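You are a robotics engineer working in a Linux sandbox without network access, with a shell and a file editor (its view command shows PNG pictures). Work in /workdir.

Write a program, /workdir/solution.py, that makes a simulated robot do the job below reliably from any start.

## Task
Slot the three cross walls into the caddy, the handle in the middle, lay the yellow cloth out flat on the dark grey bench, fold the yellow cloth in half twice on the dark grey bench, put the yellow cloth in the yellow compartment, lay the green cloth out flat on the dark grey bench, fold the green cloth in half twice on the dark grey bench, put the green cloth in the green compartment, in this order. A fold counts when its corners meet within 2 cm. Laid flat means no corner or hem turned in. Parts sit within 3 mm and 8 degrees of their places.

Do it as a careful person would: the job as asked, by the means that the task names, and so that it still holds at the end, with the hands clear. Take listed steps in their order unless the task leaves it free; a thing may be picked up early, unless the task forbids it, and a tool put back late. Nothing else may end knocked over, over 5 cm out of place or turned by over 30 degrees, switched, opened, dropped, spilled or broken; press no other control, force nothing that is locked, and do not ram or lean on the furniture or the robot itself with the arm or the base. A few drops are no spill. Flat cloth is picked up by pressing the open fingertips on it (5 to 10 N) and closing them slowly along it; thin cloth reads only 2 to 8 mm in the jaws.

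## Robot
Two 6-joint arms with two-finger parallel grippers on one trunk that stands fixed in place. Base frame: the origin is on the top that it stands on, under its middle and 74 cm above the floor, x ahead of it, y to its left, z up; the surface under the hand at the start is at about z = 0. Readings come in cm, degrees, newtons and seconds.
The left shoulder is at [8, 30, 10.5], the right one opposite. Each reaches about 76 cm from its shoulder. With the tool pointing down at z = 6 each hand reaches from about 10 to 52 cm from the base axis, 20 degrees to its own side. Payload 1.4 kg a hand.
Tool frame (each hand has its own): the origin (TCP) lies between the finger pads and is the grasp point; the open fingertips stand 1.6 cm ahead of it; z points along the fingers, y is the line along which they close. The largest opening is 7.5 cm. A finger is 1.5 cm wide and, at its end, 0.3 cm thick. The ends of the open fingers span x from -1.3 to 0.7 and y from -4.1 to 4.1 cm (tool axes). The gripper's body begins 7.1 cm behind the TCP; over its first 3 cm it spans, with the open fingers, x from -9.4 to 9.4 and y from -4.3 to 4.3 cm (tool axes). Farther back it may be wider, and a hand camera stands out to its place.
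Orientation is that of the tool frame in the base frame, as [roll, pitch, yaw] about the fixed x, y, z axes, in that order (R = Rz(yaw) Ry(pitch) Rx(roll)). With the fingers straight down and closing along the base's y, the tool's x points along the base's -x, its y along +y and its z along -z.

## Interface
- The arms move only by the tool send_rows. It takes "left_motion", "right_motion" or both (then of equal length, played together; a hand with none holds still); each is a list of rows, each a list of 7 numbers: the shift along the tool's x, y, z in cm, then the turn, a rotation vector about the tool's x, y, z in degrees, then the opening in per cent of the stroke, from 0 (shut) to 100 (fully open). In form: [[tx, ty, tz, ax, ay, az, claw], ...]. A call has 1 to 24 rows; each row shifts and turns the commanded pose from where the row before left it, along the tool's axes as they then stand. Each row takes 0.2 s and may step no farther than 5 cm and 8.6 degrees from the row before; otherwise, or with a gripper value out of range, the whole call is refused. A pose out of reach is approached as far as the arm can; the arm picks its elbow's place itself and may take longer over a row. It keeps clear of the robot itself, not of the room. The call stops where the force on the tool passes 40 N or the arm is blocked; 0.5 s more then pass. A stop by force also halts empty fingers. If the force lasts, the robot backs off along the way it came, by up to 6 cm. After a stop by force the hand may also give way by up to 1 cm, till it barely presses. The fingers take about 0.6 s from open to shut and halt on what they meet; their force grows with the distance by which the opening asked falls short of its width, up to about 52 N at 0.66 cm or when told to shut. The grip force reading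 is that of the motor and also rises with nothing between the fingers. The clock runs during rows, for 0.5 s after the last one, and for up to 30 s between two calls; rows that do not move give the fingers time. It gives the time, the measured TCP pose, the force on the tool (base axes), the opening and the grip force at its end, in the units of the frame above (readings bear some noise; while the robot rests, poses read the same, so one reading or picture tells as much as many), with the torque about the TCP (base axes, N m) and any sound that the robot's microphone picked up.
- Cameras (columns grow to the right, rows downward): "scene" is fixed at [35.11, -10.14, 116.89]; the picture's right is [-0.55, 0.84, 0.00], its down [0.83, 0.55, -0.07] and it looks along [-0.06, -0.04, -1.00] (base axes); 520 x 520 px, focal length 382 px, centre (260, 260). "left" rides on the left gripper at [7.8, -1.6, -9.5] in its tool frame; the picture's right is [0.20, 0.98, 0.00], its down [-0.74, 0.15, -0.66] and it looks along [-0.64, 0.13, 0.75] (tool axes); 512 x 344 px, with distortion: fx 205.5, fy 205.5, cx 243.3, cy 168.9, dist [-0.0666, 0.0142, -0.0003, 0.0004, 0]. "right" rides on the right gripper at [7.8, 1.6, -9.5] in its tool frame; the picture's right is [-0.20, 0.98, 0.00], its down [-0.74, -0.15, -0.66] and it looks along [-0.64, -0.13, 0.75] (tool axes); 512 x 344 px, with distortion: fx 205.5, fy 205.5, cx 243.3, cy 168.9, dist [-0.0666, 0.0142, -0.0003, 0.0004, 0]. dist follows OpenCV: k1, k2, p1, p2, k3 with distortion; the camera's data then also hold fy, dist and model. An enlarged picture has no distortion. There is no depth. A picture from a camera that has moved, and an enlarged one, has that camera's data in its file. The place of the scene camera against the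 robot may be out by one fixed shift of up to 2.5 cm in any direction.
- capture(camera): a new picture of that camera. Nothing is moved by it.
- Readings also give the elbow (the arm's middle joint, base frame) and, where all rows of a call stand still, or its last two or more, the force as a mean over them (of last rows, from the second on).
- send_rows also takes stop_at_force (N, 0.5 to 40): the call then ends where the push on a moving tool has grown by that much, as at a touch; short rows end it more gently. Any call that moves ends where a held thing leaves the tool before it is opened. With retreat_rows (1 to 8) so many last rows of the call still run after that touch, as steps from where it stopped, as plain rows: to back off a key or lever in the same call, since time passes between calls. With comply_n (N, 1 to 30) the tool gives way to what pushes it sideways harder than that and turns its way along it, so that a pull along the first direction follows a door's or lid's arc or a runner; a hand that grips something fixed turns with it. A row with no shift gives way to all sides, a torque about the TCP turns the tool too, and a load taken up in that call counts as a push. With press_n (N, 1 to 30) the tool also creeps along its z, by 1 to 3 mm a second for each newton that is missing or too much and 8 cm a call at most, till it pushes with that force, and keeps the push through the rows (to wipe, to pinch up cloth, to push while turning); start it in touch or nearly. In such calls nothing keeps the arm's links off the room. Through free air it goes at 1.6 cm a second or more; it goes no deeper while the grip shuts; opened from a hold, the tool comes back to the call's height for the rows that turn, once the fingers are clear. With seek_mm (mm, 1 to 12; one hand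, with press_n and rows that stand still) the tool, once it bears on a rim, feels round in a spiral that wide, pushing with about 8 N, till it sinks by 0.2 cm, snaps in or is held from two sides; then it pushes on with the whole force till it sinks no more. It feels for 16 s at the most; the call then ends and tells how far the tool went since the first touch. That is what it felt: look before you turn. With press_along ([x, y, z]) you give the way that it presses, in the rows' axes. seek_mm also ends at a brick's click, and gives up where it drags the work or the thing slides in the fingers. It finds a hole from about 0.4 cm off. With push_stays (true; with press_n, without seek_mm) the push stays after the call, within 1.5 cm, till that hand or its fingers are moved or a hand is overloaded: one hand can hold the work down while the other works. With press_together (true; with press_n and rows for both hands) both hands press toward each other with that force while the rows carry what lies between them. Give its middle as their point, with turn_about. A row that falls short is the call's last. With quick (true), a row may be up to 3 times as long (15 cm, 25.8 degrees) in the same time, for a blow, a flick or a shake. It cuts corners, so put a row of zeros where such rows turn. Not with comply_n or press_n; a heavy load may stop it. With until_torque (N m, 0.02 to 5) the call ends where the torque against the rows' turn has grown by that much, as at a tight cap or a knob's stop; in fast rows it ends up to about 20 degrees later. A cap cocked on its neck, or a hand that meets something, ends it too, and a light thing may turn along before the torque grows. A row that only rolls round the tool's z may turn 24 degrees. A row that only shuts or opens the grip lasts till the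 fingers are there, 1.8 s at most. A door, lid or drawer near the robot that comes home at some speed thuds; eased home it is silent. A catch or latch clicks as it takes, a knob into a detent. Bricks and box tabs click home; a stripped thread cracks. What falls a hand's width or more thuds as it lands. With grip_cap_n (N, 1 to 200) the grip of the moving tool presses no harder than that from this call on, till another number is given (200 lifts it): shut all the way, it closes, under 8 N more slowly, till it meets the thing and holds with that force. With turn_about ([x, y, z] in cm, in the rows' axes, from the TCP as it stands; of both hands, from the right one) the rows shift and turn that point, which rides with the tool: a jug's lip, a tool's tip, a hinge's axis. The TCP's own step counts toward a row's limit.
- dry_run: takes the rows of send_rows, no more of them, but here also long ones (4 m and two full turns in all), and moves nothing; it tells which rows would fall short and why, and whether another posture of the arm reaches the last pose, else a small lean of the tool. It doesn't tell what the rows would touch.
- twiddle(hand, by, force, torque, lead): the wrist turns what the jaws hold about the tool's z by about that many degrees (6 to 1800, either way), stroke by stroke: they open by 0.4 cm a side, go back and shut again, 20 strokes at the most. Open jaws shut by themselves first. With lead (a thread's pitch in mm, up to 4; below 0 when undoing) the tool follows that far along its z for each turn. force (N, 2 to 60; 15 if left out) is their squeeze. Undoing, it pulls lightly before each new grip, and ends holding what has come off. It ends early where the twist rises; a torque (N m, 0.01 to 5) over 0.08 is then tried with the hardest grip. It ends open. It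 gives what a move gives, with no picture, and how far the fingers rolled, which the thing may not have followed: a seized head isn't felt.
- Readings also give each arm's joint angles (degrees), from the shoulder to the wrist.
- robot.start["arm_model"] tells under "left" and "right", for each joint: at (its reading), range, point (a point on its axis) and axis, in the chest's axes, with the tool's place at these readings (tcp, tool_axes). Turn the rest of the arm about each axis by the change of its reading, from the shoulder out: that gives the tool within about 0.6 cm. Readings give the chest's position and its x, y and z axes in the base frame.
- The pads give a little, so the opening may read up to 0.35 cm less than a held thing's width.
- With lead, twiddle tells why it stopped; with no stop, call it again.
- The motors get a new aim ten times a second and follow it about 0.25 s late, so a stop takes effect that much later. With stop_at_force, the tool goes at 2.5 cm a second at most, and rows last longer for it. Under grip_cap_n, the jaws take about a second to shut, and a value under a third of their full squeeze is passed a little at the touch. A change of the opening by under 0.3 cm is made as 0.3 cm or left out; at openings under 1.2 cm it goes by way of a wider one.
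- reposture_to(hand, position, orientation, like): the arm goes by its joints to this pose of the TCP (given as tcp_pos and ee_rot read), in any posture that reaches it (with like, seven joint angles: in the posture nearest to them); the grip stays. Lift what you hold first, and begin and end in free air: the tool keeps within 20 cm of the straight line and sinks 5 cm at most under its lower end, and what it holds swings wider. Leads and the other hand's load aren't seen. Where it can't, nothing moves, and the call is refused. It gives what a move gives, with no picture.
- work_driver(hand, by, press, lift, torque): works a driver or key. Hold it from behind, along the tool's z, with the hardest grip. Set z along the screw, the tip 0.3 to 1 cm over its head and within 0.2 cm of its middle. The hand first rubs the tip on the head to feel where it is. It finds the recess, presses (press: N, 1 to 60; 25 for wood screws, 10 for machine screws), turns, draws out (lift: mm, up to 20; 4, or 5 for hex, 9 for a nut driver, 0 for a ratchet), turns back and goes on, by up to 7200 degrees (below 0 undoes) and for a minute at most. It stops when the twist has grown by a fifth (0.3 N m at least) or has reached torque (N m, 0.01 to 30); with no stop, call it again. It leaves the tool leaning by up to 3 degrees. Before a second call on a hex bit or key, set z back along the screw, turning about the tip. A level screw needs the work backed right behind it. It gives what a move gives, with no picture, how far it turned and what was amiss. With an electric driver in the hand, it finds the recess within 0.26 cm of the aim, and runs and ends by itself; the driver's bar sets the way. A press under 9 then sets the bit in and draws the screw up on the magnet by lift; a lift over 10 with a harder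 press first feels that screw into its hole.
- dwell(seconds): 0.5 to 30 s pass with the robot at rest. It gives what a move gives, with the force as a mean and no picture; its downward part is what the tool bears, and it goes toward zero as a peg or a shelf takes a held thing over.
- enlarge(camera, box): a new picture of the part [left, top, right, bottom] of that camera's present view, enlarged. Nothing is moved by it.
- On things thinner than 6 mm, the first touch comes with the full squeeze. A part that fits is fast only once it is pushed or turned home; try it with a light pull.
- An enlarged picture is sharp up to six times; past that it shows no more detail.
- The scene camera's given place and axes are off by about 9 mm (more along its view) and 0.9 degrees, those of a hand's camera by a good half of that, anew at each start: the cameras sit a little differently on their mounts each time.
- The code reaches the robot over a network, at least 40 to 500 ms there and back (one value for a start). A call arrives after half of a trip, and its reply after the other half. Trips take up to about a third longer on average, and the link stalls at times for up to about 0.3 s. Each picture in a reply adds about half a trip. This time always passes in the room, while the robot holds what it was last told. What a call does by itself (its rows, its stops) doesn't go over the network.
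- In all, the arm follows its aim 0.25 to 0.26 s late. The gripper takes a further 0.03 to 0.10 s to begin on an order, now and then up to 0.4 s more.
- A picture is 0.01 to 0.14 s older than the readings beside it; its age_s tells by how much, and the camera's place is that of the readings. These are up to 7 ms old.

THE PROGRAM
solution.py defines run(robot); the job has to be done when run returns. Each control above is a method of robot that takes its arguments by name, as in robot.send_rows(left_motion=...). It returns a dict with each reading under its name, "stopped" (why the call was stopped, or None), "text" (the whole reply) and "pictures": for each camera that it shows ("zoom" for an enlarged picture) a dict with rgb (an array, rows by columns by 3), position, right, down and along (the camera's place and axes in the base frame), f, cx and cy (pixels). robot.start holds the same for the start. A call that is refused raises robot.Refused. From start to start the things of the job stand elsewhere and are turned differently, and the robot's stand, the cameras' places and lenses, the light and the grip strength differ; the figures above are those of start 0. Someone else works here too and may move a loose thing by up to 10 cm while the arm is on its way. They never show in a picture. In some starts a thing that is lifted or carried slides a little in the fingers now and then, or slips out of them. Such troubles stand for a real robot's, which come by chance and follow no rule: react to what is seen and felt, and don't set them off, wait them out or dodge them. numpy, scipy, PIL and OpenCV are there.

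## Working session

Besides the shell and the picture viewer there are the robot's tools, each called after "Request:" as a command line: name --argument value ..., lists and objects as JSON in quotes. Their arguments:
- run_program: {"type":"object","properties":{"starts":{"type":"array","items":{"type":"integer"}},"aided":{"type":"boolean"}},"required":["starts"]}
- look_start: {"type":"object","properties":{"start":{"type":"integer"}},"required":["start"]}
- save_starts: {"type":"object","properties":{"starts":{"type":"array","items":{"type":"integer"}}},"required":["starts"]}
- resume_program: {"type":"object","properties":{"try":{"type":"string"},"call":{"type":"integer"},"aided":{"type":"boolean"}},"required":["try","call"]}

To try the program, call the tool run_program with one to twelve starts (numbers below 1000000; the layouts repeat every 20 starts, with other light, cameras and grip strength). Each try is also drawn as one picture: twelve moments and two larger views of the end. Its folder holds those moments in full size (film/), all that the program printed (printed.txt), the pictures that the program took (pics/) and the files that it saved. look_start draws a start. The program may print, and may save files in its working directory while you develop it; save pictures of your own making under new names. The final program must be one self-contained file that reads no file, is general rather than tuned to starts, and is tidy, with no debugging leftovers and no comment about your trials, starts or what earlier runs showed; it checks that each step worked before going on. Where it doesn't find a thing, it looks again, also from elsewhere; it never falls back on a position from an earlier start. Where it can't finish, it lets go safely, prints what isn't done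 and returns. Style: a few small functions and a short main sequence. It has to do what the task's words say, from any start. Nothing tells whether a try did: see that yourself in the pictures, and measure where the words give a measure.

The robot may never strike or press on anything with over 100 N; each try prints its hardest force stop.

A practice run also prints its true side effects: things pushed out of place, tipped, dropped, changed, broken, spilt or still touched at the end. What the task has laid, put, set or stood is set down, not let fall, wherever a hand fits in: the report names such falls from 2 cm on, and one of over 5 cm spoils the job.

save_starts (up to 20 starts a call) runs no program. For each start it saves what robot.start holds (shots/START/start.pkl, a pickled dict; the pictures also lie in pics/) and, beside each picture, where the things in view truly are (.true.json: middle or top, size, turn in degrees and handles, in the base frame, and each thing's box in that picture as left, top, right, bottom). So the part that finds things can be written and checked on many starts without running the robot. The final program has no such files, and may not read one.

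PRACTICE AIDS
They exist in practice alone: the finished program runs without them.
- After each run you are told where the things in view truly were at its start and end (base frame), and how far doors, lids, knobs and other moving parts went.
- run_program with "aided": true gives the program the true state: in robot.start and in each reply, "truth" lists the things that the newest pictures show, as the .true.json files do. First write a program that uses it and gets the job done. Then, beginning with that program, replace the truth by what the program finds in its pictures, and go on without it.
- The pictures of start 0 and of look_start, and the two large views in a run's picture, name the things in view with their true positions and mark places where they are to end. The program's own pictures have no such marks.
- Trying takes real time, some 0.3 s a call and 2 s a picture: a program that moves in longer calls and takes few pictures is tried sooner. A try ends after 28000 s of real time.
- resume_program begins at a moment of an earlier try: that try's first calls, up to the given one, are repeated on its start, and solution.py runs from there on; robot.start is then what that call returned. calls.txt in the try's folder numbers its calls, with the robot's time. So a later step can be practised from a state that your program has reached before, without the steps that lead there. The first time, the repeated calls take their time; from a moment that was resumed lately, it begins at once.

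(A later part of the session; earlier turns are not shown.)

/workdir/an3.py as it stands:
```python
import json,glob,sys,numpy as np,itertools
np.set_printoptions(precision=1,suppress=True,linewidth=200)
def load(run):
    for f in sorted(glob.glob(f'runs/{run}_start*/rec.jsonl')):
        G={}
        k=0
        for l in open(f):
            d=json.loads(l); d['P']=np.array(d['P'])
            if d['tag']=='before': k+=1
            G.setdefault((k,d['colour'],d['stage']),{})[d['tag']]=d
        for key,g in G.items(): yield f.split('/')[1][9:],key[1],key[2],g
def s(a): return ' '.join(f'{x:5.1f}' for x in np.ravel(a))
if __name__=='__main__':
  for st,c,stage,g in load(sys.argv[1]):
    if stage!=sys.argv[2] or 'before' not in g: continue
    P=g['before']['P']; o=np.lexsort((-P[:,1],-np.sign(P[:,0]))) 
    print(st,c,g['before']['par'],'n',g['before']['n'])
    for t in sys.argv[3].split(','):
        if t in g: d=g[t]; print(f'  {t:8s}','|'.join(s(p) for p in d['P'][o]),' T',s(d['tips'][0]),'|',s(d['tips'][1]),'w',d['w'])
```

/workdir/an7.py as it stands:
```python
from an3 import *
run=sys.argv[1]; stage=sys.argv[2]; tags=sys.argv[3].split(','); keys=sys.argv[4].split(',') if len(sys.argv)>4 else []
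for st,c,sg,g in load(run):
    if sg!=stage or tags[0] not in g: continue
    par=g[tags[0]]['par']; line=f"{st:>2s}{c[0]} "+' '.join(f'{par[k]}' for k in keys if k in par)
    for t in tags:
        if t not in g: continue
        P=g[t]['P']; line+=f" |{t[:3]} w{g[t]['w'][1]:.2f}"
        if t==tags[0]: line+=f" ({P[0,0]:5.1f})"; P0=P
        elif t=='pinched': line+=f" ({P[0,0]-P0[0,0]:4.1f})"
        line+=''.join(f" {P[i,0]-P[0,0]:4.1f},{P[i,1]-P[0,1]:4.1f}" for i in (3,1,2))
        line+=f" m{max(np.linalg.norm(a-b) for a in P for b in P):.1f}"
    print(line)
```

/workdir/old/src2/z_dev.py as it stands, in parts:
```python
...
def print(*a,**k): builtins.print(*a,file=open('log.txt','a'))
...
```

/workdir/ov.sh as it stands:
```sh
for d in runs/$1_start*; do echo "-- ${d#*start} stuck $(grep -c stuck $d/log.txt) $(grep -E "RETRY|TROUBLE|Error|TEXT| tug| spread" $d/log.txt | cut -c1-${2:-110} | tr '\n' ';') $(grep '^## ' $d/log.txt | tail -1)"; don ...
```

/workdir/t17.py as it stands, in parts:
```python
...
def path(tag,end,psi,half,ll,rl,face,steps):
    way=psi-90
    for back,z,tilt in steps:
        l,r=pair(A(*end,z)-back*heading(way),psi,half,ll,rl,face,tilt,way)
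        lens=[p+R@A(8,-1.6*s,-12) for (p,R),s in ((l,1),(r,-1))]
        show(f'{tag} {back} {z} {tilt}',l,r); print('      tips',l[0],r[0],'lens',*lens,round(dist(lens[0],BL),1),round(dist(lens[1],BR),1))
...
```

```bash
cd /workdir; python3 an7.py 080 in before,under,pinched,done depth; echo;  python3 an7.py 079 in before,under,pinched,done; bash ov.sh 080
```

```text
144y 3 |bef w7.46 ( -5.6) -1.6, 1.0  0.3,-0.2  1.1,-0.5 m3.1 |und w7.44 -1.5, 1.0  0.3,-0.3  1.1,-0.7 m3.1 |pin w7.46 ( 2.0) -1.6, 1.1 -0.1, 0.0  0.7,-0.3 m2.7 |don w7.46 -1.8, 1.5 -0.8, 0.8 -0.4, 1.0 m2.4
144g 3.7 |bef w7.50 ( -5.0) -2.8, 2.3 -0.4, 1.2  0.0, 0.4 m3.6 |und w7.49 -2.4, 2.5 -0.2, 1.2  0.2, 0.4 m3.5 |pin w7.50 ( 1.8) -2.4, 2.3 -0.6, 1.6 -0.3, 0.7 m3.3 |don w7.50 -1.7, 1.3 -0.1, 0.8 -0.2, 0.5 m2.2
145y 3 |bef w7.47 ( -5.0) -1.5, 0.8 -2.0,-1.2 -1.5,-2.2 m2.9 |und w7.46 -1.6, 0.8 -2.2,-1.1 -1.8,-2.1 m3.1 |pin w7.47 ( 2.0) -1.6, 0.7 -2.4,-1.1 -1.9,-2.1 m3.2 |don w7.47 -1.8, 1.0 -2.8,-1.1 -2.9,-1.6 m3.6
145g 2.3 |bef w7.50 ( -5.7) -0.8, 0.7 -0.9,-0.5 -0.6,-1.0 m1.9 |und w7.48 -0.8, 0.8 -0.9,-0.4 -0.7,-0.9 m1.9 |pin w7.50 ( 1.8) -0.9, 0.8 -1.4,-0.2 -1.2,-0.8 m1.8 |don w7.50 -1.0, 1.2 -2.6, 0.2 -2.8, 0.2 m3.0
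146y 3.7 |bef w7.48 ( -5.6) -0.8, 0.8  0.7, 0.2  0.6,-0.1 m1.8 |und w7.48 -0.8, 0.9  0.7, 0.3  0.6,-0.0 m1.8 |pin w7.48 ( 1.9) -0.8, 0.9  0.6, 0.3  0.5,-0.0 m1.7 |don w7.48 -0.8, 1.0  0.4, 0.2  0.3, 0.2 m1.6
146g 3 |bef w7.45 ( -6.1) -0.8, 0.7  0.7,-0.0  0.8,-0.4 m2.0 |und w7.45 -0.7, 0.8  0.7,-0.0  0.7,-0.4 m2.0 |pin w7.45 ( 2.2) -0.9, 0.9  0.4, 0.2  0.5,-0.2 m1.9 |don w7.45 -0.8, 1.0  0.5, 0.1  0.4, 0.0 m1.8
147y 3 |bef w7.45 ( -6.7) -1.0, 1.6  1.0,-0.1  1.2,-0.5 m3.1 |und w7.45 -1.0, 1.6  0.9,-0.2  1.0,-0.5 m3.0 |pin w7.45 ( 2.2) -1.0, 1.6  0.4, 0.3  0.5,-0.1 m2.4 |don w7.45 -1.0, 1.7  0.5, 0.3  0.4, 0.3 m2.1
147g 3 |bef w7.49 ( -6.5) -0.8, 0.7  0.4, 0.9  0.6, 0.3 m1.6 |und w7.45 -0.8, 0.7  0.4, 0.9  0.5, 0.3 m1.5 |pin w7.49 ( 1.9) -0.9, 0.9  0.2, 1.1  0.3, 0.5 m1.6 |don w7.49 -0.8, 0.9  0.4, 0.8  0.2, 0.5 m1.4
148y 3.7 |bef w7.49 ( -6.0) -0.9, 1.3  0.3, 0.5  0.4, 0.1 m2.0 |und w7.49 -0.6, 1.4  0.5, 0.5  0.6, 0.1 m2.0 |pin w7.49 ( 1.4) -0.8, 1.3  0.3, 0.5  0.4, 0.1 m1.9 |don w7.49 -0.8, 1.3  0.3, 0.5  0.4, 0.1 m1.9
148y 3.7 |bef w7.49 ( -6.1) -0.8, 1.3  0.4, 0.6  0.5, 0.2 m1.9 |und w7.49 -0.8, 1.3  0.4, 0.6  0.5, 0.2 m1.9 |pin w7.49 ( 2.0) -0.8, 1.3  0.4, 0.6  0.5, 0.2 m1.9 |don w7.49 -0.6, 1.0  0.2, 0.5  0.1, 0.5 m1.4
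148g 3.7 |bef w7.49 ( -6.5) -0.4, 0.9  1.3,-0.2  1.5,-0.8 m2.8 |und w7.49 -0.3, 1.0  1.4,-0.2  1.6,-0.8 m2.8 |pin w7.49 ( 2.0) -0.3, 1.0  1.3,-0.2  1.4,-0.8 m2.6 |don w7.49 -0.2, 1.0  0.9,-0.1  0.9,-0.2 m2.0
149y 3.7 |bef w7.45 ( -5.2) -1.1, 0.9 -1.2,-0.5 -1.0,-1.0 m1.9 |und w7.45 -1.1, 0.9 -1.2,-0.5 -1.1,-1.0 m2.0 |pin w7.45 ( 1.6) -1.2, 1.0 -1.7,-0.3 -1.5,-0.8 m2.2 |don w7.45 -1.1, 1.2 -2.9, 0.3 -2.9, 0.2 m3.2
149g 3.7 |bef w7.49 ( -6.1) -1.1, 0.8 -0.1, 0.3  0.1,-0.1 m1.6 |und w7.49 -1.2, 0.9 -0.1, 0.3  0.0, 0.0 m1.6 |pin w7.49 ( 2.0) -1.1, 0.8 -0.1, 0.3  0.1,-0.1 m1.6 |don w7.49 -1.0, 1.0 -0.2, 0.6 -0.1, 0.3 m1.5
150y 3 |bef w7.50 ( -6.0) -1.1, 0.9  0.8, 0.3  0.9,-0.2 m2.3 |und w7.47 -1.0, 1.1  0.8, 0.5  0.8,-0.0 m2.1 |pin w7.50 ( 1.8) -1.1, 1.2  0.7, 0.6  0.7,-0.0 m2.2 |don w7.50 -0.9, 1.0  0.3, 0.6  0.3, 0.4 m1.5
150g 3 |bef w7.50 ( -5.0) -2.1, 0.6 -0.1, 0.0  0.5,-0.8 m3.1 |und w7.50 -2.1, 0.7  0.0, 0.0  0.5,-0.8 m3.1 |pin w7.50 ( 1.6) -2.2, 0.5 -0.1, 0.0  0.5,-0.8 m3.1 |don w7.50 -1.5, 0.5  0.0, 0.4 -0.4, 0.3 m1.8
151y 3.7 |bef w7.50 ( -5.5) -1.1, 1.2 -1.0,-1.3 -1.0,-1.7 m2.9 |und w7.49 -1.0, 1.2 -1.0,-1.3 -1.1,-1.7 m2.9 |pin w7.50 ( 1.6) -0.9, 1.2 -1.2,-1.1 -1.2,-1.5 m2.8 |don w7.50 -1.0, 1.4 -2.6, 0.2 -2.7, 0.0 m2.9
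151g 3.7 |bef w7.50 ( -5.7) -0.5, 0.5 -0.8,-0.5 -0.7,-1.0 m1.7 |und w7.48 -0.4, 0.5 -0.8,-0.4 -0.7,-0.9 m1.6 |pin w7.50 ( 1.4) -0.5, 0.6 -1.0,-0.2 -0.9,-0.8 m1.6 |don w7.50 -0.7, 1.1 -2.4, 0.2 -2.4, 0.1 m2.6
153y 3 |bef w7.50 ( -5.9) -1.3, 2.4 -0.1, 0.9 -0.0, 0.4 m2.8 |und w7.48 -1.1, 2.5 -0.0, 0.8  0.1, 0.3 m2.8 |pin w7.50 ( 2.1) -1.2, 2.4 -0.2, 0.8 -0.1, 0.3 m2.7 |don w7.50 -1.1, 2.5 -0.3, 0.9 -0.2, 0.7 m2.7
153g 3 |bef w7.48 ( -8.4)  3.3,-2.0  5.1,-0.7  2.5,-1.3 m5.2 |und w7.48  3.1,-2.1  4.4,-0.0  2.4,-1.4 m4.5 |pin w7.48 ( 2.0)  3.1,-2.1  4.3,-0.0  2.4,-1.4 m4.3 |don w7.48  3.1,-2.1  4.3,-0.0  2.4,-1.4 m4.3
153g 3 |bef w7.48 ( -8.3)  3.2,-1.9  4.3, 0.2  2.5,-1.2 m4.3 |und w7.46  3.2,-2.1  4.4, 0.0  2.4,-1.4 m4.4 |pin w7.48 ( 2.2)  2.6,-1.9  4.4, 0.1  1.9,-1.2 m4.4 |don w7.48  1.4,-1.8  4.0,-2.2  1.0,-1.4 m4.7
163y 3 |bef w7.50 ( -5.8) -1.5, 0.5  0.5,-1.2  1.3,-1.6 m3.6 |und w7.49 -1.5, 0.4  0.4,-1.3  1.3,-1.7 m3.6 |pin w7.50 ( 2.2) -1.6, 0.5  0.1,-1.0  0.9,-1.5 m3.3 |don w7.50 -0.9, 1.0  0.5,-0.1  0.5,-0.1 m2.0

132y  |bef w7.50 ( -7.4)  0.8, 0.4  0.2, 1.1  1.6, 1.3 m2.3 |und w7.48  0.9, 0.3  0.3, 1.0  1.7, 1.1 m2.3 |pin w7.50 ( 1.4)  0.9, 0.3  0.3, 1.0  1.5, 1.1 m2.2 |don w7.50  0.9, 0.5  0.3, 1.1  1.4, 1.5 m2.4
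132g  |bef w7.50 ( -7.3)  1.8, 1.7  0.2, 0.1  0.3, 1.2 m3.0 |und w7.50  1.8, 1.9  0.2, 0.2  0.4, 1.2 m3.1 |pin w7.50 ( 1.2)  1.7, 1.8  0.2, 0.2  0.3, 1.3 m2.9 |don w7.50  1.8, 1.8  0.2, 0.2  0.3, 1.3 m3.0
132g  |bef w7.50 ( -7.2)  1.7, 1.9  0.2, 0.2  0.3, 1.3 m3.0 |und w7.48  1.7, 2.0  0.2, 0.3  0.4, 1.3 m3.1 |pin w7.50 ( 1.5)  1.4, 1.8  0.1, 0.2  0.2, 1.2 m2.7 |don w7.50  1.5, 1.8  0.1, 0.2  0.3, 1.2 m2.8
132g  |bef w7.50 ( -7.2)  1.5, 1.9  0.2, 0.2  0.2, 1.2 m2.7 |und w7.50  1.5, 1.9  0.2, 0.2  0.4, 1.3 m2.8 |pin w7.50 ( 1.2)  1.5, 2.0  0.2, 0.3  0.3, 1.3 m2.8 |don w7.50  1.5, 2.0  0.2, 0.3  0.3, 1.3 m2.8
133y  |bef w7.50 ( -6.2)  0.7, 0.9 -0.8, 0.3  0.2, 0.8 m1.8 |und w7.50  0.8, 0.8 -0.8, 0.5  0.3, 0.8 m1.8 |pin w7.50 ( 1.7)  0.6, 0.9 -0.4, 0.3  0.6, 0.8 m1.8 |don w7.50  0.9, 0.7  0.2, 0.2  1.2, 0.5 m1.8
134y  |bef w7.49 ( -5.2) -0.9, 2.6 -2.5, 3.1 -0.9, 2.7 m4.0 |und w7.49 -0.9, 2.5 -2.4, 3.1 -0.9, 2.6 m4.0 |pin w7.49 ( 2.0) -0.9, 2.5 -2.0, 3.0 -0.4, 2.5 m3.8 |don w7.49  0.4, 1.5 -0.5, 2.1  0.8, 1.8 m2.4
134g  |bef w7.49 ( -6.1)  0.5, 1.0 -1.1, 0.4 -0.0, 0.8 m1.8 |und w7.49  0.5, 0.9 -1.1, 0.4 -0.0, 0.8 m1.7 |pin w7.49 ( 2.3)  0.4, 0.9 -0.8, 0.3  0.2, 0.7 m1.4 |don w7.49  0.7, 0.8  0.0, 0.4  0.8, 1.0 m1.7
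135y  |bef w7.50 ( -6.1)  0.3, 1.1 -1.1, 0.3  0.1,-0.0 m1.6 |und w7.49  0.3, 1.1 -1.1, 0.3  0.1, 0.1 m1.6 |pin w7.50 ( 1.9)  0.3, 1.1 -0.6, 0.2  0.6, 0.0 m1.3 |don w7.50  0.6, 0.6 -0.1, 0.6  0.7, 0.7 m1.0
135g  |bef w7.50 ( -5.7)  0.3, 1.0 -1.7, 0.5 -0.2, 0.7 m2.0 |und w7.49  0.3, 1.0 -1.7, 0.6 -0.2, 0.8 m2.0 |pin w7.50 ( 1.9)  0.3, 1.1 -1.3, 0.6  0.2, 0.8 m1.6 |don w7.50  0.5, 0.8 -0.1, 0.3  0.8, 1.1 m1.4
136y  |bef w7.50 ( -6.4)  0.6, 0.7 -0.9, 0.5 -0.1, 0.9 m1.8 |und w7.50  0.7, 0.8 -0.8, 0.6 -0.2, 1.0 m1.8 |pin w7.50 ( 1.8)  0.6, 0.8 -0.5, 0.6  0.2, 1.0 m1.5 |don w7.50  1.0, 0.5  0.2, 0.4  0.9, 0.6 m1.5
136g  |bef w7.44 ( -6.2)  0.4, 0.9 -0.8, 0.6  0.2, 0.8 m1.7 |und w7.44  0.3, 0.8 -0.8, 0.7  0.1, 0.8 m1.6 |pin w7.44 ( 1.9)  0.3, 0.8 -0.4, 0.6  0.5, 0.8 m1.7 |don w7.44  0.8, 0.5  0.0, 0.6  0.8, 1.0 m1.8
137y  |bef w7.49 ( -7.4)  0.4, 1.1  0.4, 0.4  1.5, 0.4 m1.8 |und w7.47  0.4, 1.1  0.4, 0.4  1.4, 0.3 m1.7 |pin w7.49 ( 1.7)  0.4, 1.1  0.4, 0.4  1.6, 0.4 m1.9 |don w7.49  0.6, 0.8  0.4, 0.5  1.6, 0.3 m1.7
137g  |bef w7.50 ( -6.5)  0.4, 0.9 -0.8, 0.3  0.7, 0.3 m1.6 |und w7.49  0.5, 0.9 -0.7, 0.4  0.7, 0.3 m1.5 |pin w7.50 ( 1.7)  0.4, 0.9 -0.4, 0.2  1.0, 0.2 m1.7 |don w7.50  1.0, 0.5 -0.1, 1.0  1.1, 1.1 m2.0
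138y  |bef w7.48 ( -6.3)  0.3, 1.0 -0.7, 0.0  0.2, 0.1 m1.4 |und w7.47  0.2, 1.0 -0.8, 0.2  0.1, 0.1 m1.4 |pin w7.48 ( 1.4)  0.3, 1.0 -0.3, 0.1  0.6, 0.2 m1.2 |don w7.48  0.8, 0.7  0.1, 0.1  1.0, 0.2 m1.2
138g  |bef w7.46 ( -4.7) -0.1, 1.5 -3.1, 2.7 -1.5, 2.6 m4.1 |und w7.45  0.1, 1.5 -3.0, 2.8 -1.3, 2.7 m4.2 |pin w7.46 ( 1.2)  0.0, 1.5 -2.0, 2.6 -0.5, 2.6 m3.4 |don w7.46  0.0, 1.5 -2.0, 2.6 -0.4, 2.5 m3.4
138g  |bef w7.46 ( -5.4) -0.0, 1.5 -2.1, 2.5 -0.5, 2.5 m3.5 |und w7.44 -0.0, 1.4 -2.0, 2.6 -0.4, 2.5 m3.5 |pin w7.46 ( 1.2)  0.1, 1.4 -1.6, 2.6 -0.1, 2.5 m3.2 |don w7.46  0.1, 1.4 -1.6, 2.6 -0.1, 2.5 m3.2
138g  |bef w7.46 ( -5.7)  0.0, 1.5 -1.7, 2.7 -0.2, 2.5 m3.3 |und w7.45  0.1, 1.4 -1.6, 2.6 -0.0, 2.5 m3.3 |pin w7.46 ( 1.3)  0.1, 1.5 -1.3, 2.6  0.2, 2.5 m3.2 |don w7.46  0.0, 1.5 -1.4, 2.6  0.1, 2.5 m3.3
139y  |bef w7.50 ( -6.5)  0.5, 0.9 -0.6, 0.6  0.3, 1.0 m1.8 |und w7.47  0.6, 0.9 -0.5, 0.5  0.4, 0.9 m1.8 |pin w7.50 ( 1.3)  0.6, 0.9 -0.3, 0.5  0.6, 0.9 m1.8 |don w7.50  0.8, 0.6  0.2, 0.4  1.0, 0.7 m1.8
139g  |bef w7.46 ( -4.1)  0.8, 0.8 -2.2,-0.5 -1.7,-0.4 m3.3 |und w7.44  0.7, 0.9 -2.2,-0.7 -1.6,-0.6 m3.4 |pin w7.46 ( 1.9)  0.7, 0.9 -2.1,-0.7 -1.6,-0.6 m3.3 |don w7.46  0.7, 0.9 -2.1,-0.7 -1.6,-0.6 m3.3
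139g  |bef w7.46 ( -4.4)  0.8, 0.8 -2.3,-0.4 -1.8,-0.4 m3.3 |und w7.45  0.8, 0.7 -2.3,-0.3 -1.8,-0.4 m3.3 |pin w7.46 ( 1.6)  0.8, 0.8 -2.3,-0.3 -1.8,-0.3 m3.3 |don w7.46  0.8, 0.8 -2.3,-0.3 -1.8,-0.3 m3.3
139g  |bef w7.46 ( -4.2)  0.8, 0.9 -2.3,-0.4 -1.8,-0.3 m3.4 |und w7.45  0.8, 0.8 -2.3,-0.4 -1.8,-0.3 m3.3 |pin w7.46 ( 2.1)  0.7, 0.8 -2.3,-0.5 -1.9,-0.4 m3.3 |don w7.46  0.8, 0.8 -2.3,-0.5 -1.8,-0.4 m3.4
141y  |bef w7.50 ( -6.4)  0.5, 0.9 -0.7, 0.8  0.3, 0.5 m1.3 |und w7.47  0.5, 0.9 -0.7, 0.9  0.4, 0.6 m1.3 |pin w7.50 ( 1.7)  0.5, 0.9 -0.5, 0.7  0.7, 0.7 m1.2 |don w7.50  0.6, 0.8 -0.1, 0.8  0.7, 0.9 m1.2
141g  |bef w7.47 ( -5.1) -1.0, 2.6 -2.4, 3.8 -0.8, 3.7 m4.5 |und w7.45 -0.8, 2.5 -2.3, 3.8 -0.7, 3.6 m4.5 |pin w7.47 ( 1.6) -0.9, 2.5 -2.2, 3.7 -0.5, 3.6 m4.3 |don w7.47  0.3, 1.7 -1.0, 3.0  0.8, 3.1 m3.4
142y  |bef w7.51 ( -6.0)  0.5, 0.9 -0.8, 0.2  0.0, 0.6 m1.6 |und w7.47  0.5, 0.9 -0.8, 0.3  0.1, 0.7 m1.6 |pin w7.51 ( 1.8)  0.5, 0.9 -0.5, 0.1  0.3, 0.6 m1.4 |don w7.51  0.9, 0.5  0.2, 0.1  0.8, 0.7 m1.4
142g  |bef w7.44 ( -6.0)  0.5, 0.7 -1.0, 0.5  0.1, 0.8 m1.7 |und w7.44  0.6, 0.7 -0.9, 0.5  0.1, 0.9 m1.8 |pin w7.44 ( 1.5)  0.6, 0.7 -0.5, 0.5  0.6, 0.8 m1.8 |don w7.44  1.0, 0.7  0.2,-0.1  1.2, 0.1 m1.8
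-- 144 stuck 0  ## greenin call 419 t=819.9
-- 145 stuck 0  ## greenin call 402 t=841.0
-- 146 stuck 0  ## greenin call 410 t=774.0
-- 147 stuck 0  ## greenin call 407 t=729.9
-- 148 stuck 0 RETRY put_in Lost('the fingers did not get the cloth'); ## greenin call 444 t=863.0
-- 149 stuck 0  ## greenin call 393 t=748.0
-- 150 stuck 0  ## greenin call 410 t=851.7
-- 151 stuck 0  ## greenin call 393 t=731.8
-- 152 stuck 0 RETRY move_rest Lost('a part is not where it was');RETRY move_rest Lost('a part is not where it was'); 
-- 153 stuck 0  tug [ 41.58 -44.97   0.  ]; tug [ 47.96 -16.02   0.  ]; tug [ 47.96 -13.81   0.  ];RETRY put_in Lost('the fingers did not get the cloth'); ## greenin call 549 t=977.1
-- 160 stuck 0 RETRY seat_wall Slipped('stopped in row 4 (right hand): the held thing left the tool; the commanded pose is no;RETRY seat_wall Lost('the wall is not to be seen'); 
-- 163 stuck 3 TROUBLE stopped in row 4 (left hand): the force on the tool passed its limit at 40 N (the readings are from af; ## greenflat call 369 t=743.9
```

```bash
cd /workdir; for i in 34 35 36 37 38 39 40; do echo "=== e$i"; cat e$i.py | head -70 | cut -c1-220; done | head -230; ls -d runs/0[67]* | sed 's/_start.*//' | uniq -c | tr '\n' ' '
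```

```text
=== e34
def run(robot):
    cell=DEV['cell']=Cell(Spy(robot))
    rng=np.random.default_rng(int(robot.start['pictures']['scene']['rgb'].astype(int).sum()))
    pick=lambda *v: v[rng.integers(len(v))]
    def stage(name,**par): DEV['stage']=name; PAR.clear(); PAR.update(par); note('PAR',name,par)
    try:
        survey(cell); cell.find_rest()
        for index in (0,1,-1): mark(cell,f'wall{index}'); slot_wall(cell,index)
        cell.home=cell.rest.pose; mark(cell,'rest')
        cell.persist(move_rest,A(-10,-40.7,0))
        redos=1
        for colour in ('yellow','green'):
            DEV['colour']=colour; mark(cell,colour)
            while True:
              try:
                stage('flat',lead=0,gap=.8); p=lay_flat(cell,colour); mark(cell,colour+'flat',p=p)
                stage('once',lead=0); p,ok=fold_once(cell,colour,p); mark(cell,colour+'once',p=p); note('OK once',ok)
                if not ok and redos: redos-=1; continue
                stage('twice',lead=pick(-.2,.15),depth=4.3,inset=pick(3.6,4.4),beyond=1.9,force=pick(8,13),gap=.7); p,ok=fold_twice(cell,colour,p); mark(cell,colour+'twice',p=p); note('OK twice',ok)
                if not ok and redos: redos-=1; continue
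                stage('in',lead=pick(-.4,0),depth=6.4,force=pick(12,18),side=pick(0,1.5),gap=1.1); put_in(cell,colour,p); mark(cell,colour+'in')
              except Trouble as e:
                note('TROUBLE',e,traceback.format_exc()); cell.let_go()
                if redos: redos-=1; continue
                if colour=='yellow': slide(cell,see_cloth(cell,colour,A(30,-22,0)),A(42,-62,0))
              break
        cell.persist(move_rest,at(cell.home[0]),[bearing(cell.home[1][:,0])]); cell.stand_aside()
    except Exception: note(traceback.format_exc())
=== e35
def run(robot):
    cell=DEV['cell']=Cell(Spy(robot))
    rng=np.random.default_rng(int(robot.start['pictures']['scene']['rgb'].astype(int).sum()))
    pick=lambda *v: v[rng.integers(len(v))]
    def stage(name,**par): DEV['stage']=name; PAR.clear(); PAR.update(par); note('PAR',name,par)
    try:
        survey(cell); cell.find_rest()
        for index in (0,1,-1): slot_wall(cell,index)
        cell.persist(move_rest,A(-10,-40.7,0))
        for colour in ('yellow','green'):
            DEV['colour']=colour; mark(cell,colour)
            try:
                stage('flat',gap=.8); p=lay_flat(cell,colour); mark(cell,colour+'flat',p=p)
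                stage('once',opening=pick(4.6,5.2),bias=pick(-.15,.1)); p,ok=fold_once(cell,colour,p); mark(cell,colour+'once',p=p); note('OK once',ok)
                toward=0
                stage('twice',depth=4.3,inset=4,beyond=1.7,force=11,gap=.7,stack=pick(0,.15),toward=toward); p,ok=fold_twice(cell,colour,p); mark(cell,colour+'twice',p=p); note('OK twice',ok)
                stage('in',lean=55,pin=5,opening=3.2,force=3,depth=2.2); put_in(cell,colour,p); mark(cell,colour+'in')
            except Trouble as e:
                note('TROUBLE',e,traceback.format_exc()); cell.let_go(); break
    except Exception: note(traceback.format_exc())
=== e36


def run(robot):
    cell,ex,run_,name=resume(robot,[f'{i:03d}' for i in range(62,200)])
    colour=DEV['colour']; DEV['stage']='in'
    try:
        PAR.update(lean=55,pin=5,opening=3.2,force=3,depth=2.2)
        put_in(cell,colour,ex['p'])
    except Exception: note(traceback.format_exc())
=== e37


def run(robot):
    cell=DEV['cell']=Cell(Spy(robot))
    rng=np.random.default_rng(int(robot.start['pictures']['scene']['rgb'].astype(int).sum()))
    pick=lambda *v: v[rng.integers(len(v))]
    def stage(name,**par): DEV['stage']=name; PAR.clear(); PAR.update(par); note('PAR',name,par)
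    try:
        survey(cell); cell.find_rest(); home=cell.rest.pose
        for index in (0,1,-1): slot_wall(cell,index)
        cell.persist(move_rest,A(-10,-40.7,0))
        for colour in ('yellow','green'):
            DEV['colour']=colour; mark(cell,colour)
            try:
                stage('flat'); p=lay_flat(cell,colour); mark(cell,colour+'flat',p=p)
                stage('once',lean=pick(5,18),bias=0); p=fold_once(cell,colour,p); mark(cell,colour+'once',p=p)
                stage('twice',pin=pick(0,6,6,6)); p=fold_twice(cell,colour,p); mark(cell,colour+'twice',p=p)
                stage('in',depth=pick(2.,2.6)); put_in(cell,colour,p); mark(cell,colour+'in')
            except Trouble as e:
                note('TROUBLE',e,traceback.format_exc()); cell.let_go(); return
        cell.persist(move_rest,at(home[0]),[bearing(home[1][:,0])]); cell.stand_aside(); mark(cell,'end')
    except Exception: note(traceback.format_exc())
=== e38


def ridge_twice(cell, colour, patch):
    arm, opening = cell.right, PAR['opening']
    place = at([arm.base[0] + 28, cell.caddy.origin[1] - 32])
    patch = bring(cell, colour, patch, place, 0)
    way, inward, axes = patch.axes[:, 1], -patch.axes[:, 0], tool(patch.angle, 12)
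    corners = patch.corners[[3, 0]]
    arm.move(*arm.route(corners.mean(0) + 2 * inward + 9 * UP, axes, 10, opening))
    view = look(arm)
    ends = [sight_hem(cell, view, colour, corner, end * way, inward, .3) for corner, end in zip(corners, (-1, 1))]
    spot = np.mean(ends, 0) + PAR['inset'] * inward + .2 * UP, axes
    arm.move(raised(spot, 5))
    DEV['F'] = (patch.origin, patch.angle + 90); tr('before')
    held = pinch({arm: spot}, 0 * way, opening, force=PAR['force'])
    tr('pinched', [arm])
    hang = (SIDE - opening) / 2
    haul(along(held, way, (0, 4, 0), (0, 8, 4), (-5, hang + 1.5, 10), (-8, hang + 3, 12)), step=1.4)
    tr('hung', [arm])
    held = {arm: (held[arm][0] - 4 * way, axes)}
    haul(along(held, way, (-2, hang + .8, 12), (2.5, hang - .8, 16), (6.5, hang - 3, 20), (11.5, 3, 20), (13.5, 1, 20)), step=1.2)
    tr('down')
    drive(along(held, way, (14.3, 1.4, 20, 3)), grip=.8)
    drive(along(held, way, (14, 7, 10), (6, 10, 5)), step=2)
    packet = see_cloth(cell, colour, patch.origin + 3 * way, 90)
    tr('done')
    return packet
def run(robot):
    cell=DEV['cell']=Cell(Spy(robot))
    rng=np.random.default_rng(int(robot.start['pictures']['scene']['rgb'].astype(int).sum()))
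    pick=lambda *v: v[rng.integers(len(v))]
    def stage(name,**par): DEV['stage']=name; PAR.clear(); PAR.update(par); note('PAR',name,par)
    try:
        survey(cell); cell.find_rest(); home=cell.rest.pose
        for index in (0,1,-1): slot_wall(cell,index)
        cell.persist(move_rest,A(-10,-40.7,0))
        for colour in ('yellow',):
            DEV['colour']=colour; mark(cell,colour)
            try:
                stage('flat'); p=lay_flat(cell,colour); mark(cell,colour+'flat',p=p)
                stage('once',lean=pick(5,18),bias=0); p=fold_once(cell,colour,p); mark(cell,colour+'once',p=p)
                stage('twice',opening=pick(5,6.6),inset=pick(4.5,7,9.5),force=pick(7,12)); p=ridge_twice(cell,colour,p); mark(cell,colour+'twice',p=p)
                if p.area>225: return
                stage('in',depth=2.2); put_in(cell,colour,p); mark(cell,colour+'in')
            except Trouble as e:
                note('TROUBLE',e,traceback.format_exc()); cell.let_go(); return
    except Exception: note(traceback.format_exc())
=== e39


def pinch(spots, way, opening, force=PRESS, least=HELD, stack=0.):
    press(spots, force)
    aims = {arm: arm.aim for arm in spots}
    def sweep(*widths, speed=.35, **how):
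        for _ in range(3):
            try:
                return drive({arm: [(tip + (opening - max(width, PAR['last'])) / 2 * way,
                                     turn(np.degrees(stack / max(width, 2) - stack / opening) * np.cross(way, UP)) @ axes, width)
                                    for width in widths] for arm, (tip, axes) in aims.items()}, step=.5, grip=speed, **how)
            except Slipped:
                for arm in spots:
                    arm.opening = min(arm.opening, arm.width)
                bear(spots, force)
                widths = widths[-1:]
    def rec(t):
        for arm in spots:
            p=arm.pose[0]; keep_image(look(arm,np.array([p+A(x,y,z) for x in (-4,4) for y in (-5,1) for z in (0,2)])).rgb,'z'); log(arm,t); tr(t)
    sweep(*np.linspace(opening, 1.3, 4)[1:]); rec('w1.3')
    if PAR['how']=='cap':
        sweep(0, speed=STROKE, grip_cap_n=PAR['cap']); rec('capped')
        sweep(0, 0, 0); rec('more')
        sweep(0, grip_cap_n=200); rec('full')
    else:
        for w in (.95,.6,.25,0): sweep(w, speed=1); rec(f'w{w}')
    held = {arm: (at(arm.pose[0], tip[2]), axes) for arm, (tip, axes) in spots.items()}
    bear(spots, 0)
    return held
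def back(robot,run_,name):
    cell,ex=restore(robot,run_,name); DEV['colour']='green' if 'green' in name else 'yellow'
    for a in cell.arms: a.reply=robot.start; a.opening=a.width; a.anchor()
    return cell,ex
def variant(*V):
    import glob
    k=len(glob.glob('/workdir/runs/*_start85'))-BASE; PAR.update(V[k%len(V)]); note('PAR',k,PAR)
def run(robot):
    try:
        cell,ex=back(robot,'072_start85','greenonce'); DEV['stage']='twice'; colour='green'
        PAR.update(pin=0); variant(dict(how='cap',cap=3,last=1),dict(how='steps',last=.4))
        place=at([32.5,-17]); patch=see_cloth(cell,colour,place,-90); DEV['F'] = (patch.origin, patch.angle + 90)
        take_end(cell,colour,patch,4,4.3)
    except Exception: note(traceback.format_exc())
BASE=3
=== e40


def run(robot):
    cell=DEV['cell']=Cell(Spy(robot))
    rng=np.random.default_rng(int(robot.start['pictures']['scene']['rgb'].astype(int).sum()))
    pick=lambda *v: v[rng.integers(len(v))]
    def stage(name,**par): DEV['stage']=name; PAR.clear(); PAR.update(par); note('PAR',name,par)
    try:
        survey(cell); cell.find_rest(); home=cell.rest.pose
        for index in (0,1,-1): slot_wall(cell,index)
        cell.persist(move_rest,A(-10,-40.7,0))
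        for colour in ('yellow','green'):
            DEV['colour']=colour; mark(cell,colour)
            try:
                stage('flat'); p=lay_flat(cell,colour); mark(cell,colour+'flat',p=p)
                stage('once',**pick(dict(shift=.8,open=3,z=1.2),dict(shift=1.8,open=3,z=1.2),dict(shift=1.2,open=1.6,z=1.2),dict(shift=2.6,open=3,z=1.2))); p=fold_once(cell,colour,p); mark(cell,colour+'once',p=p)
                stage('twice'); p=fold_twice(cell,colour,p); mark(cell,colour+'twice',p=p)
                stage('in'); put_in(cell,colour,p); mark(cell,colour+'in')
            except Trouble as e:
                note('TROUBLE',e,traceback.format_exc()); cell.let_go(); return
        cell.persist(move_rest,at(home[0]),[bearing(home[1][:,0])]); cell.stand_aside(); mark(cell,'end')
    except Exception: note(traceback.format_exc())
      1 runs/060      12 runs/061      12 runs/062       1 runs/063       1 runs/064       1 runs/065       1 runs/066       1 runs/067       1 runs/068       1 runs/069      12 runs/070      12 runs/071      12 runs/072       1 runs/073      12 runs/074      12 runs/075       1 runs/076       1 runs/077       1 runs/078      12 runs/079 
```

```bash
cd /workdir; cat > an17.py <<'E'
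from an3 import *
for run in sys.argv[1].split(','):
  for st,c,sg,g in load(run):
    if sg!='twice' or 'done' not in g: continue
    B=g['before']['P']; near=np.argsort(B[:,0])[:2]; far=np.argsort(B[:,0])[2:]
    N0=B[near].mean(0)
    line=f"{st}{c[0]} {g['before']['par'].get('path')} near:"
    for t in ('pinched','sight6','sight2.5','sight1.5','down','done'):
        if t in g: line+=f" {s((g[t]['P'][near].mean(0)-N0)[:2])} |"
    N=g['down']['P'][near].mean(0); T=np.array(g['down']['tips'])[1]; E=g['done']['P']
    T0=np.array(g['pinched']['tips'])[1]
    line+=f" grip {s((B[far].mean(0)-T0)[:2])} tip {s(T-N)} end {s(E[far[0]]-T)} {s(E[far[1]]-T)}"
    print(line)
E
python3 an17.py 080; cat pics.py; ls runs/080_start144 | head -150 | tr '\n' ' '
```

```text
144y low near:   0.4   0.2 |   0.8  -0.3 |   0.8  -0.3 |   0.7  -0.3 |   0.7  -0.2 |   0.7  -0.4 | grip   4.2  -3.6 tip   2.6   4.4   1.2 end  -5.0  -2.8  -0.9  -3.3  -3.7   0.1
144g arc near:   0.1  -0.0 |   0.5  -0.3 |   0.3  -0.4 |   0.2  -0.4 |   0.3  -0.4 |   0.3  -0.4 | grip   4.0  -3.8 tip   3.0   4.1   1.4 end  -5.4  -2.7  -0.8  -4.1  -3.7  -0.7
145y low near:   0.0   0.0 |  -0.2  -0.1 |  -0.2  -0.1 |  -1.8  -1.2 |  -2.1  -1.3 |  -2.1  -1.4 | grip   4.2  -3.7 tip   5.0   4.9   1.5 end  -4.9  -2.5  -1.0  -3.3  -3.1  -0.1
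145g low near:   0.0   0.0 |  -1.1   0.3 |  -1.1   0.3 |  -3.0   0.1 |  -3.1   0.1 |  -3.1   0.0 | grip   3.8  -3.4 tip   5.2   4.0   1.6 end  -5.1  -2.6  -0.8  -4.3  -3.4  -0.3
146y mid near:   0.0   0.0 |  -0.3   0.0 |  -0.3   0.0 |  -0.4   0.0 |  -0.4  -0.0 |  -0.4  -0.0 | grip   3.9  -3.7 tip   3.1   4.1   1.4 end  -4.5  -3.1  -0.6  -3.7  -4.0   0.0
146g mid near:   0.0   0.0 |  -0.5   0.1 |  -0.5   0.1 |  -0.6   0.1 |  -0.6   0.1 |  -0.6   0.1 | grip   4.0  -3.3 tip   3.2   4.2   1.5 end  -4.7  -3.1  -0.8  -3.9  -3.9  -0.4
147y arc near:  -0.0  -0.0 |  -0.3   0.1 |  -0.3   0.1 |  -0.3   0.1 |  -0.0  -0.2 |  -0.1  -0.1 | grip   4.1  -3.4 tip   2.7   3.9   1.4 end  -4.6  -2.5  -1.1  -3.8  -3.6  -0.5
147g arc near:   0.0   0.0 |  -0.6   0.2 |  -0.7   0.2 |  -1.2   0.2 |  -1.3   0.2 |  -1.3   0.2 | grip   4.0  -3.6 tip   3.3   3.6   1.4 end  -4.6  -3.4  -0.7  -3.9  -3.8  -0.2
148y mid near:   0.0   0.0 |  -0.1   0.1 |  -0.1   0.1 |  -0.2   0.1 |  -0.2   0.1 |  -0.2   0.1 | grip   3.7  -3.0 tip   3.0   3.9   1.4 end  -4.2  -2.8  -0.4  -3.5  -4.0   0.0
148g mid near:   0.0   0.0 |  -0.3   0.1 |  -0.4   0.1 |  -0.4   0.1 |  -0.3  -0.1 |  -0.3   0.0 | grip   3.8  -2.8 tip   2.9   4.0   1.6 end  -4.2  -3.3  -0.5  -4.7  -2.5  -0.4
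149y low near:   0.0   0.0 |  -0.5   0.1 |  -0.5   0.1 |  -1.3  -0.4 |  -2.2  -1.2 |  -2.1  -1.3 | grip   3.7  -3.6 tip   4.2   4.9   1.4 end  -4.2  -3.3  -1.0  -3.1  -4.1  -0.1
149g low near:  -0.0   0.0 |   0.1  -0.0 |   0.1  -0.0 |  -0.7  -0.4 |  -0.9  -0.6 |  -0.8  -0.6 | grip   3.6  -3.8 tip   3.6   4.3   1.4 end  -4.8  -3.4  -0.9  -3.7  -4.3  -0.3
150y arc near:   0.0   0.1 |   0.0   0.1 |  -0.1   0.1 |  -0.1   0.1 |  -0.1   0.1 |  -0.1   0.1 | grip   3.7  -3.4 tip   3.2   3.7   1.5 end  -5.0  -2.5  -1.3  -3.9  -3.6  -0.3
150g mid near:   1.1   0.0 |   0.8  -0.0 |   0.6  -0.1 |   0.5  -0.1 |   0.5  -0.1 |   0.5  -0.2 | grip   3.9  -2.1 tip   3.2   2.5   1.4 end  -5.4  -1.2  -0.4  -3.4  -2.1   0.1
151y mid near:   0.0   0.0 |  -0.1   0.1 |  -0.2   0.0 |  -1.9  -0.9 |  -2.1  -1.1 |  -2.1  -1.1 | grip   3.7  -3.5 tip   4.9   5.4   1.7 end  -4.9  -2.7  -0.8  -3.7  -4.0  -0.2
151g low near:   0.0   0.0 |  -0.2   0.1 |  -0.2   0.1 |  -1.2  -0.1 |  -2.0  -0.6 |  -2.1  -0.6 | grip   3.8  -3.6 tip   4.2   4.2   1.6 end  -4.0  -3.0  -0.8  -3.4  -3.5  -0.6
153y arc near:  -0.0  -0.0 |  -0.0   0.0 |  -0.4  -0.0 |  -0.4   0.0 |  -0.4   0.0 |  -0.4   0.0 | grip   3.8  -2.6 tip   3.0   3.6   1.5 end  -4.1  -1.6  -0.5  -3.4  -3.6  -0.4
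153g arc near:   0.2   0.1 |   0.3   0.1 |   0.3   0.1 |   0.3   0.1 |   0.3   0.1 |   0.3   0.1 | grip   3.6  -3.8 tip   2.6   4.3   1.4 end  -2.1  -2.5  -0.9  -5.4  -2.3  -1.5
163y mid near:   0.2   0.2 |   0.4  -0.1 |   0.4  -0.1 |   0.3  -0.1 |   0.3  -0.1 |   0.4  -0.1 | grip   4.0  -2.7 tip   3.0   4.3   1.6 end  -5.0  -2.2  -0.7  -3.2  -3.4   0.2
# pics.py RUN stage tag offset(s) : montage of kept pictures at record n+offset
from an3 import *
import cv2,os
run,stage,tag=sys.argv[1:4]; pat=sys.argv[4]; cols=int(sys.argv[5]); sc=float(sys.argv[6]); only=sys.argv[7].split(',') if len(sys.argv)>7 else None
ims=[]
for st,c,sg,g in load(run):
    if sg!=stage or tag not in g or (only and st+c[0] not in only): continue
    for p in pat.split(','):
        fs=[f for f in sorted(glob.glob(f'runs/{run}_start{st}/k*{p}.jpg')) if int(os.path.basename(f)[1:4])<=g[tag]['n']]
        im=cv2.resize(cv2.imread(fs[-1]),None,fx=sc,fy=sc,interpolation=cv2.INTER_AREA); cv2.putText(im,st+c[0],(3,14),0,.5,(255,0,255),1); ims.append(im)
h,w=max(i.shape[0] for i in ims),max(i.shape[1] for i in ims)
M=np.zeros(((len(ims)+cols-1)//cols*h,cols*w,3),np.uint8)
for k,i in enumerate(ims): M[k//cols*h:k//cols*h+i.shape[0],k%cols*w:k%cols*w+i.shape[1]]=i
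cv2.imwrite('v/m.png',M)
calls.txt cp_green.pkl cp_greenflat.pkl cp_greenin.pkl cp_greenonce.pkl cp_greentwice.pkl cp_yellow.pkl cp_yellowflat.pkl cp_yellowin.pkl cp_yellowonce.pkl cp_yellowtwice.pkl film film.png k001_16.jpg k002_23.jpg k003_24.jpg k004_27.jpg k005_28.jpg k006_28.jpg k007_29.jpg k008_33.jpg k009_34.jpg k010_34.jpg k011_37.jpg k012_37.jpg k013_39.jpg k014_40.jpg k015_40.jpg k016_43.jpg k017_51.jpg k018_53.jpg k019_59.jpg k020_60.jpg k021_63.jpg k022_64.jpg k023_64.jpg k024_65.jpg k025_69.jpg k026_70.jpg k027_70.jpg k028_73.jpg k029_73.jpg k030_75.jpg k031_76.jpg k032_76.jpg k033_79.jpg k034_86.jpg k035_87.jpg k036_90.jpg k037_91.jpg k038_91.jpg k039_92.jpg k040_96.jpg k041_97.jpg k042_97.jpg k043_100.jpg k044_100.jpg k045_102.jpg k046_103.jpg k047_103.jpg k048_106.jpg k049_116.jpg k050_119c.jpg k051_128c.jpg k052_130s.jpg k053_130s.jpg k054_131s.jpg k055_131s.jpg k056_147pil.jpg k057_149hul.jpg k058_154c.jpg k059_160s.jpg k060_174pir.jpg k061_179s.jpg k062_181s.jpg k063_183s.jpg k064_185dor.jpg k065_202c.jpg k066_205.jpg k067_218c.jpg k068_231c.jpg k069_242unl.jpg k070_247pil.jpg k071_255e.jpg k072_259c.jpg k073_267c.jpg k074_276c.jpg k075_278s.jpg k076_278s.jpg k077_279s.jpg k078_279s.jpg k079_290pil.jpg k080_292hul.jpg k081_297c.jpg k082_303s.jpg k083_316pir.jpg k084_321s.jpg k085_323s.jpg k086_325s.jpg k087_327dor.jpg k088_344c.jpg k089_347.jpg k090_363c.jpg k091_379c.jpg k092_394c.jpg k093_405unl.jpg k094_410pil.jpg k095_418e.jpg log.txt p065.png p067.png p068.png p088.png p090.png p091.png p092.png pics printed.txt rec.jsonl solution.py 
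```

```bash
cd /workdir; python3 pics.py 080 twice down dor 4 0.9 144y,144g,146y,147g,148y,150g,163y,149g; cp v/m.png v/m1.png; python3 pics.py 080 twice pinched pir 4 0.9 144y,144g,146y,147g,148y,150g,163y,149g; cp v/m.png v/m2.png
python3 - <<'E'
from an3 import *
import cv2,os
ims=[]
for st,c,sg,g in load('080'):
    if sg!='twice' or 'done' not in g: continue
    fs=[f for f in sorted(glob.glob(f'runs/080_start{st}/p*.png')) if int(os.path.basename(f)[1:4])<=g['done']['n']]
    if not fs: continue
    im=cv2.imread(fs[-1]); cv2.putText(im,st+c[0],(3,14),0,.5,(255,0,255),1); ims.append(im)
cols=5;h,w=ims[0].shape[:2]
M=np.zeros(((len(ims)+cols-1)//cols*h,cols*w,3),np.uint8)
for k,i in enumerate(ims): M[k//cols*h:k//cols*h+h,k%cols*w:k%cols*w+w]=i
cv2.imwrite('v/m3.png',M)
E
```

```text
(no output)
```

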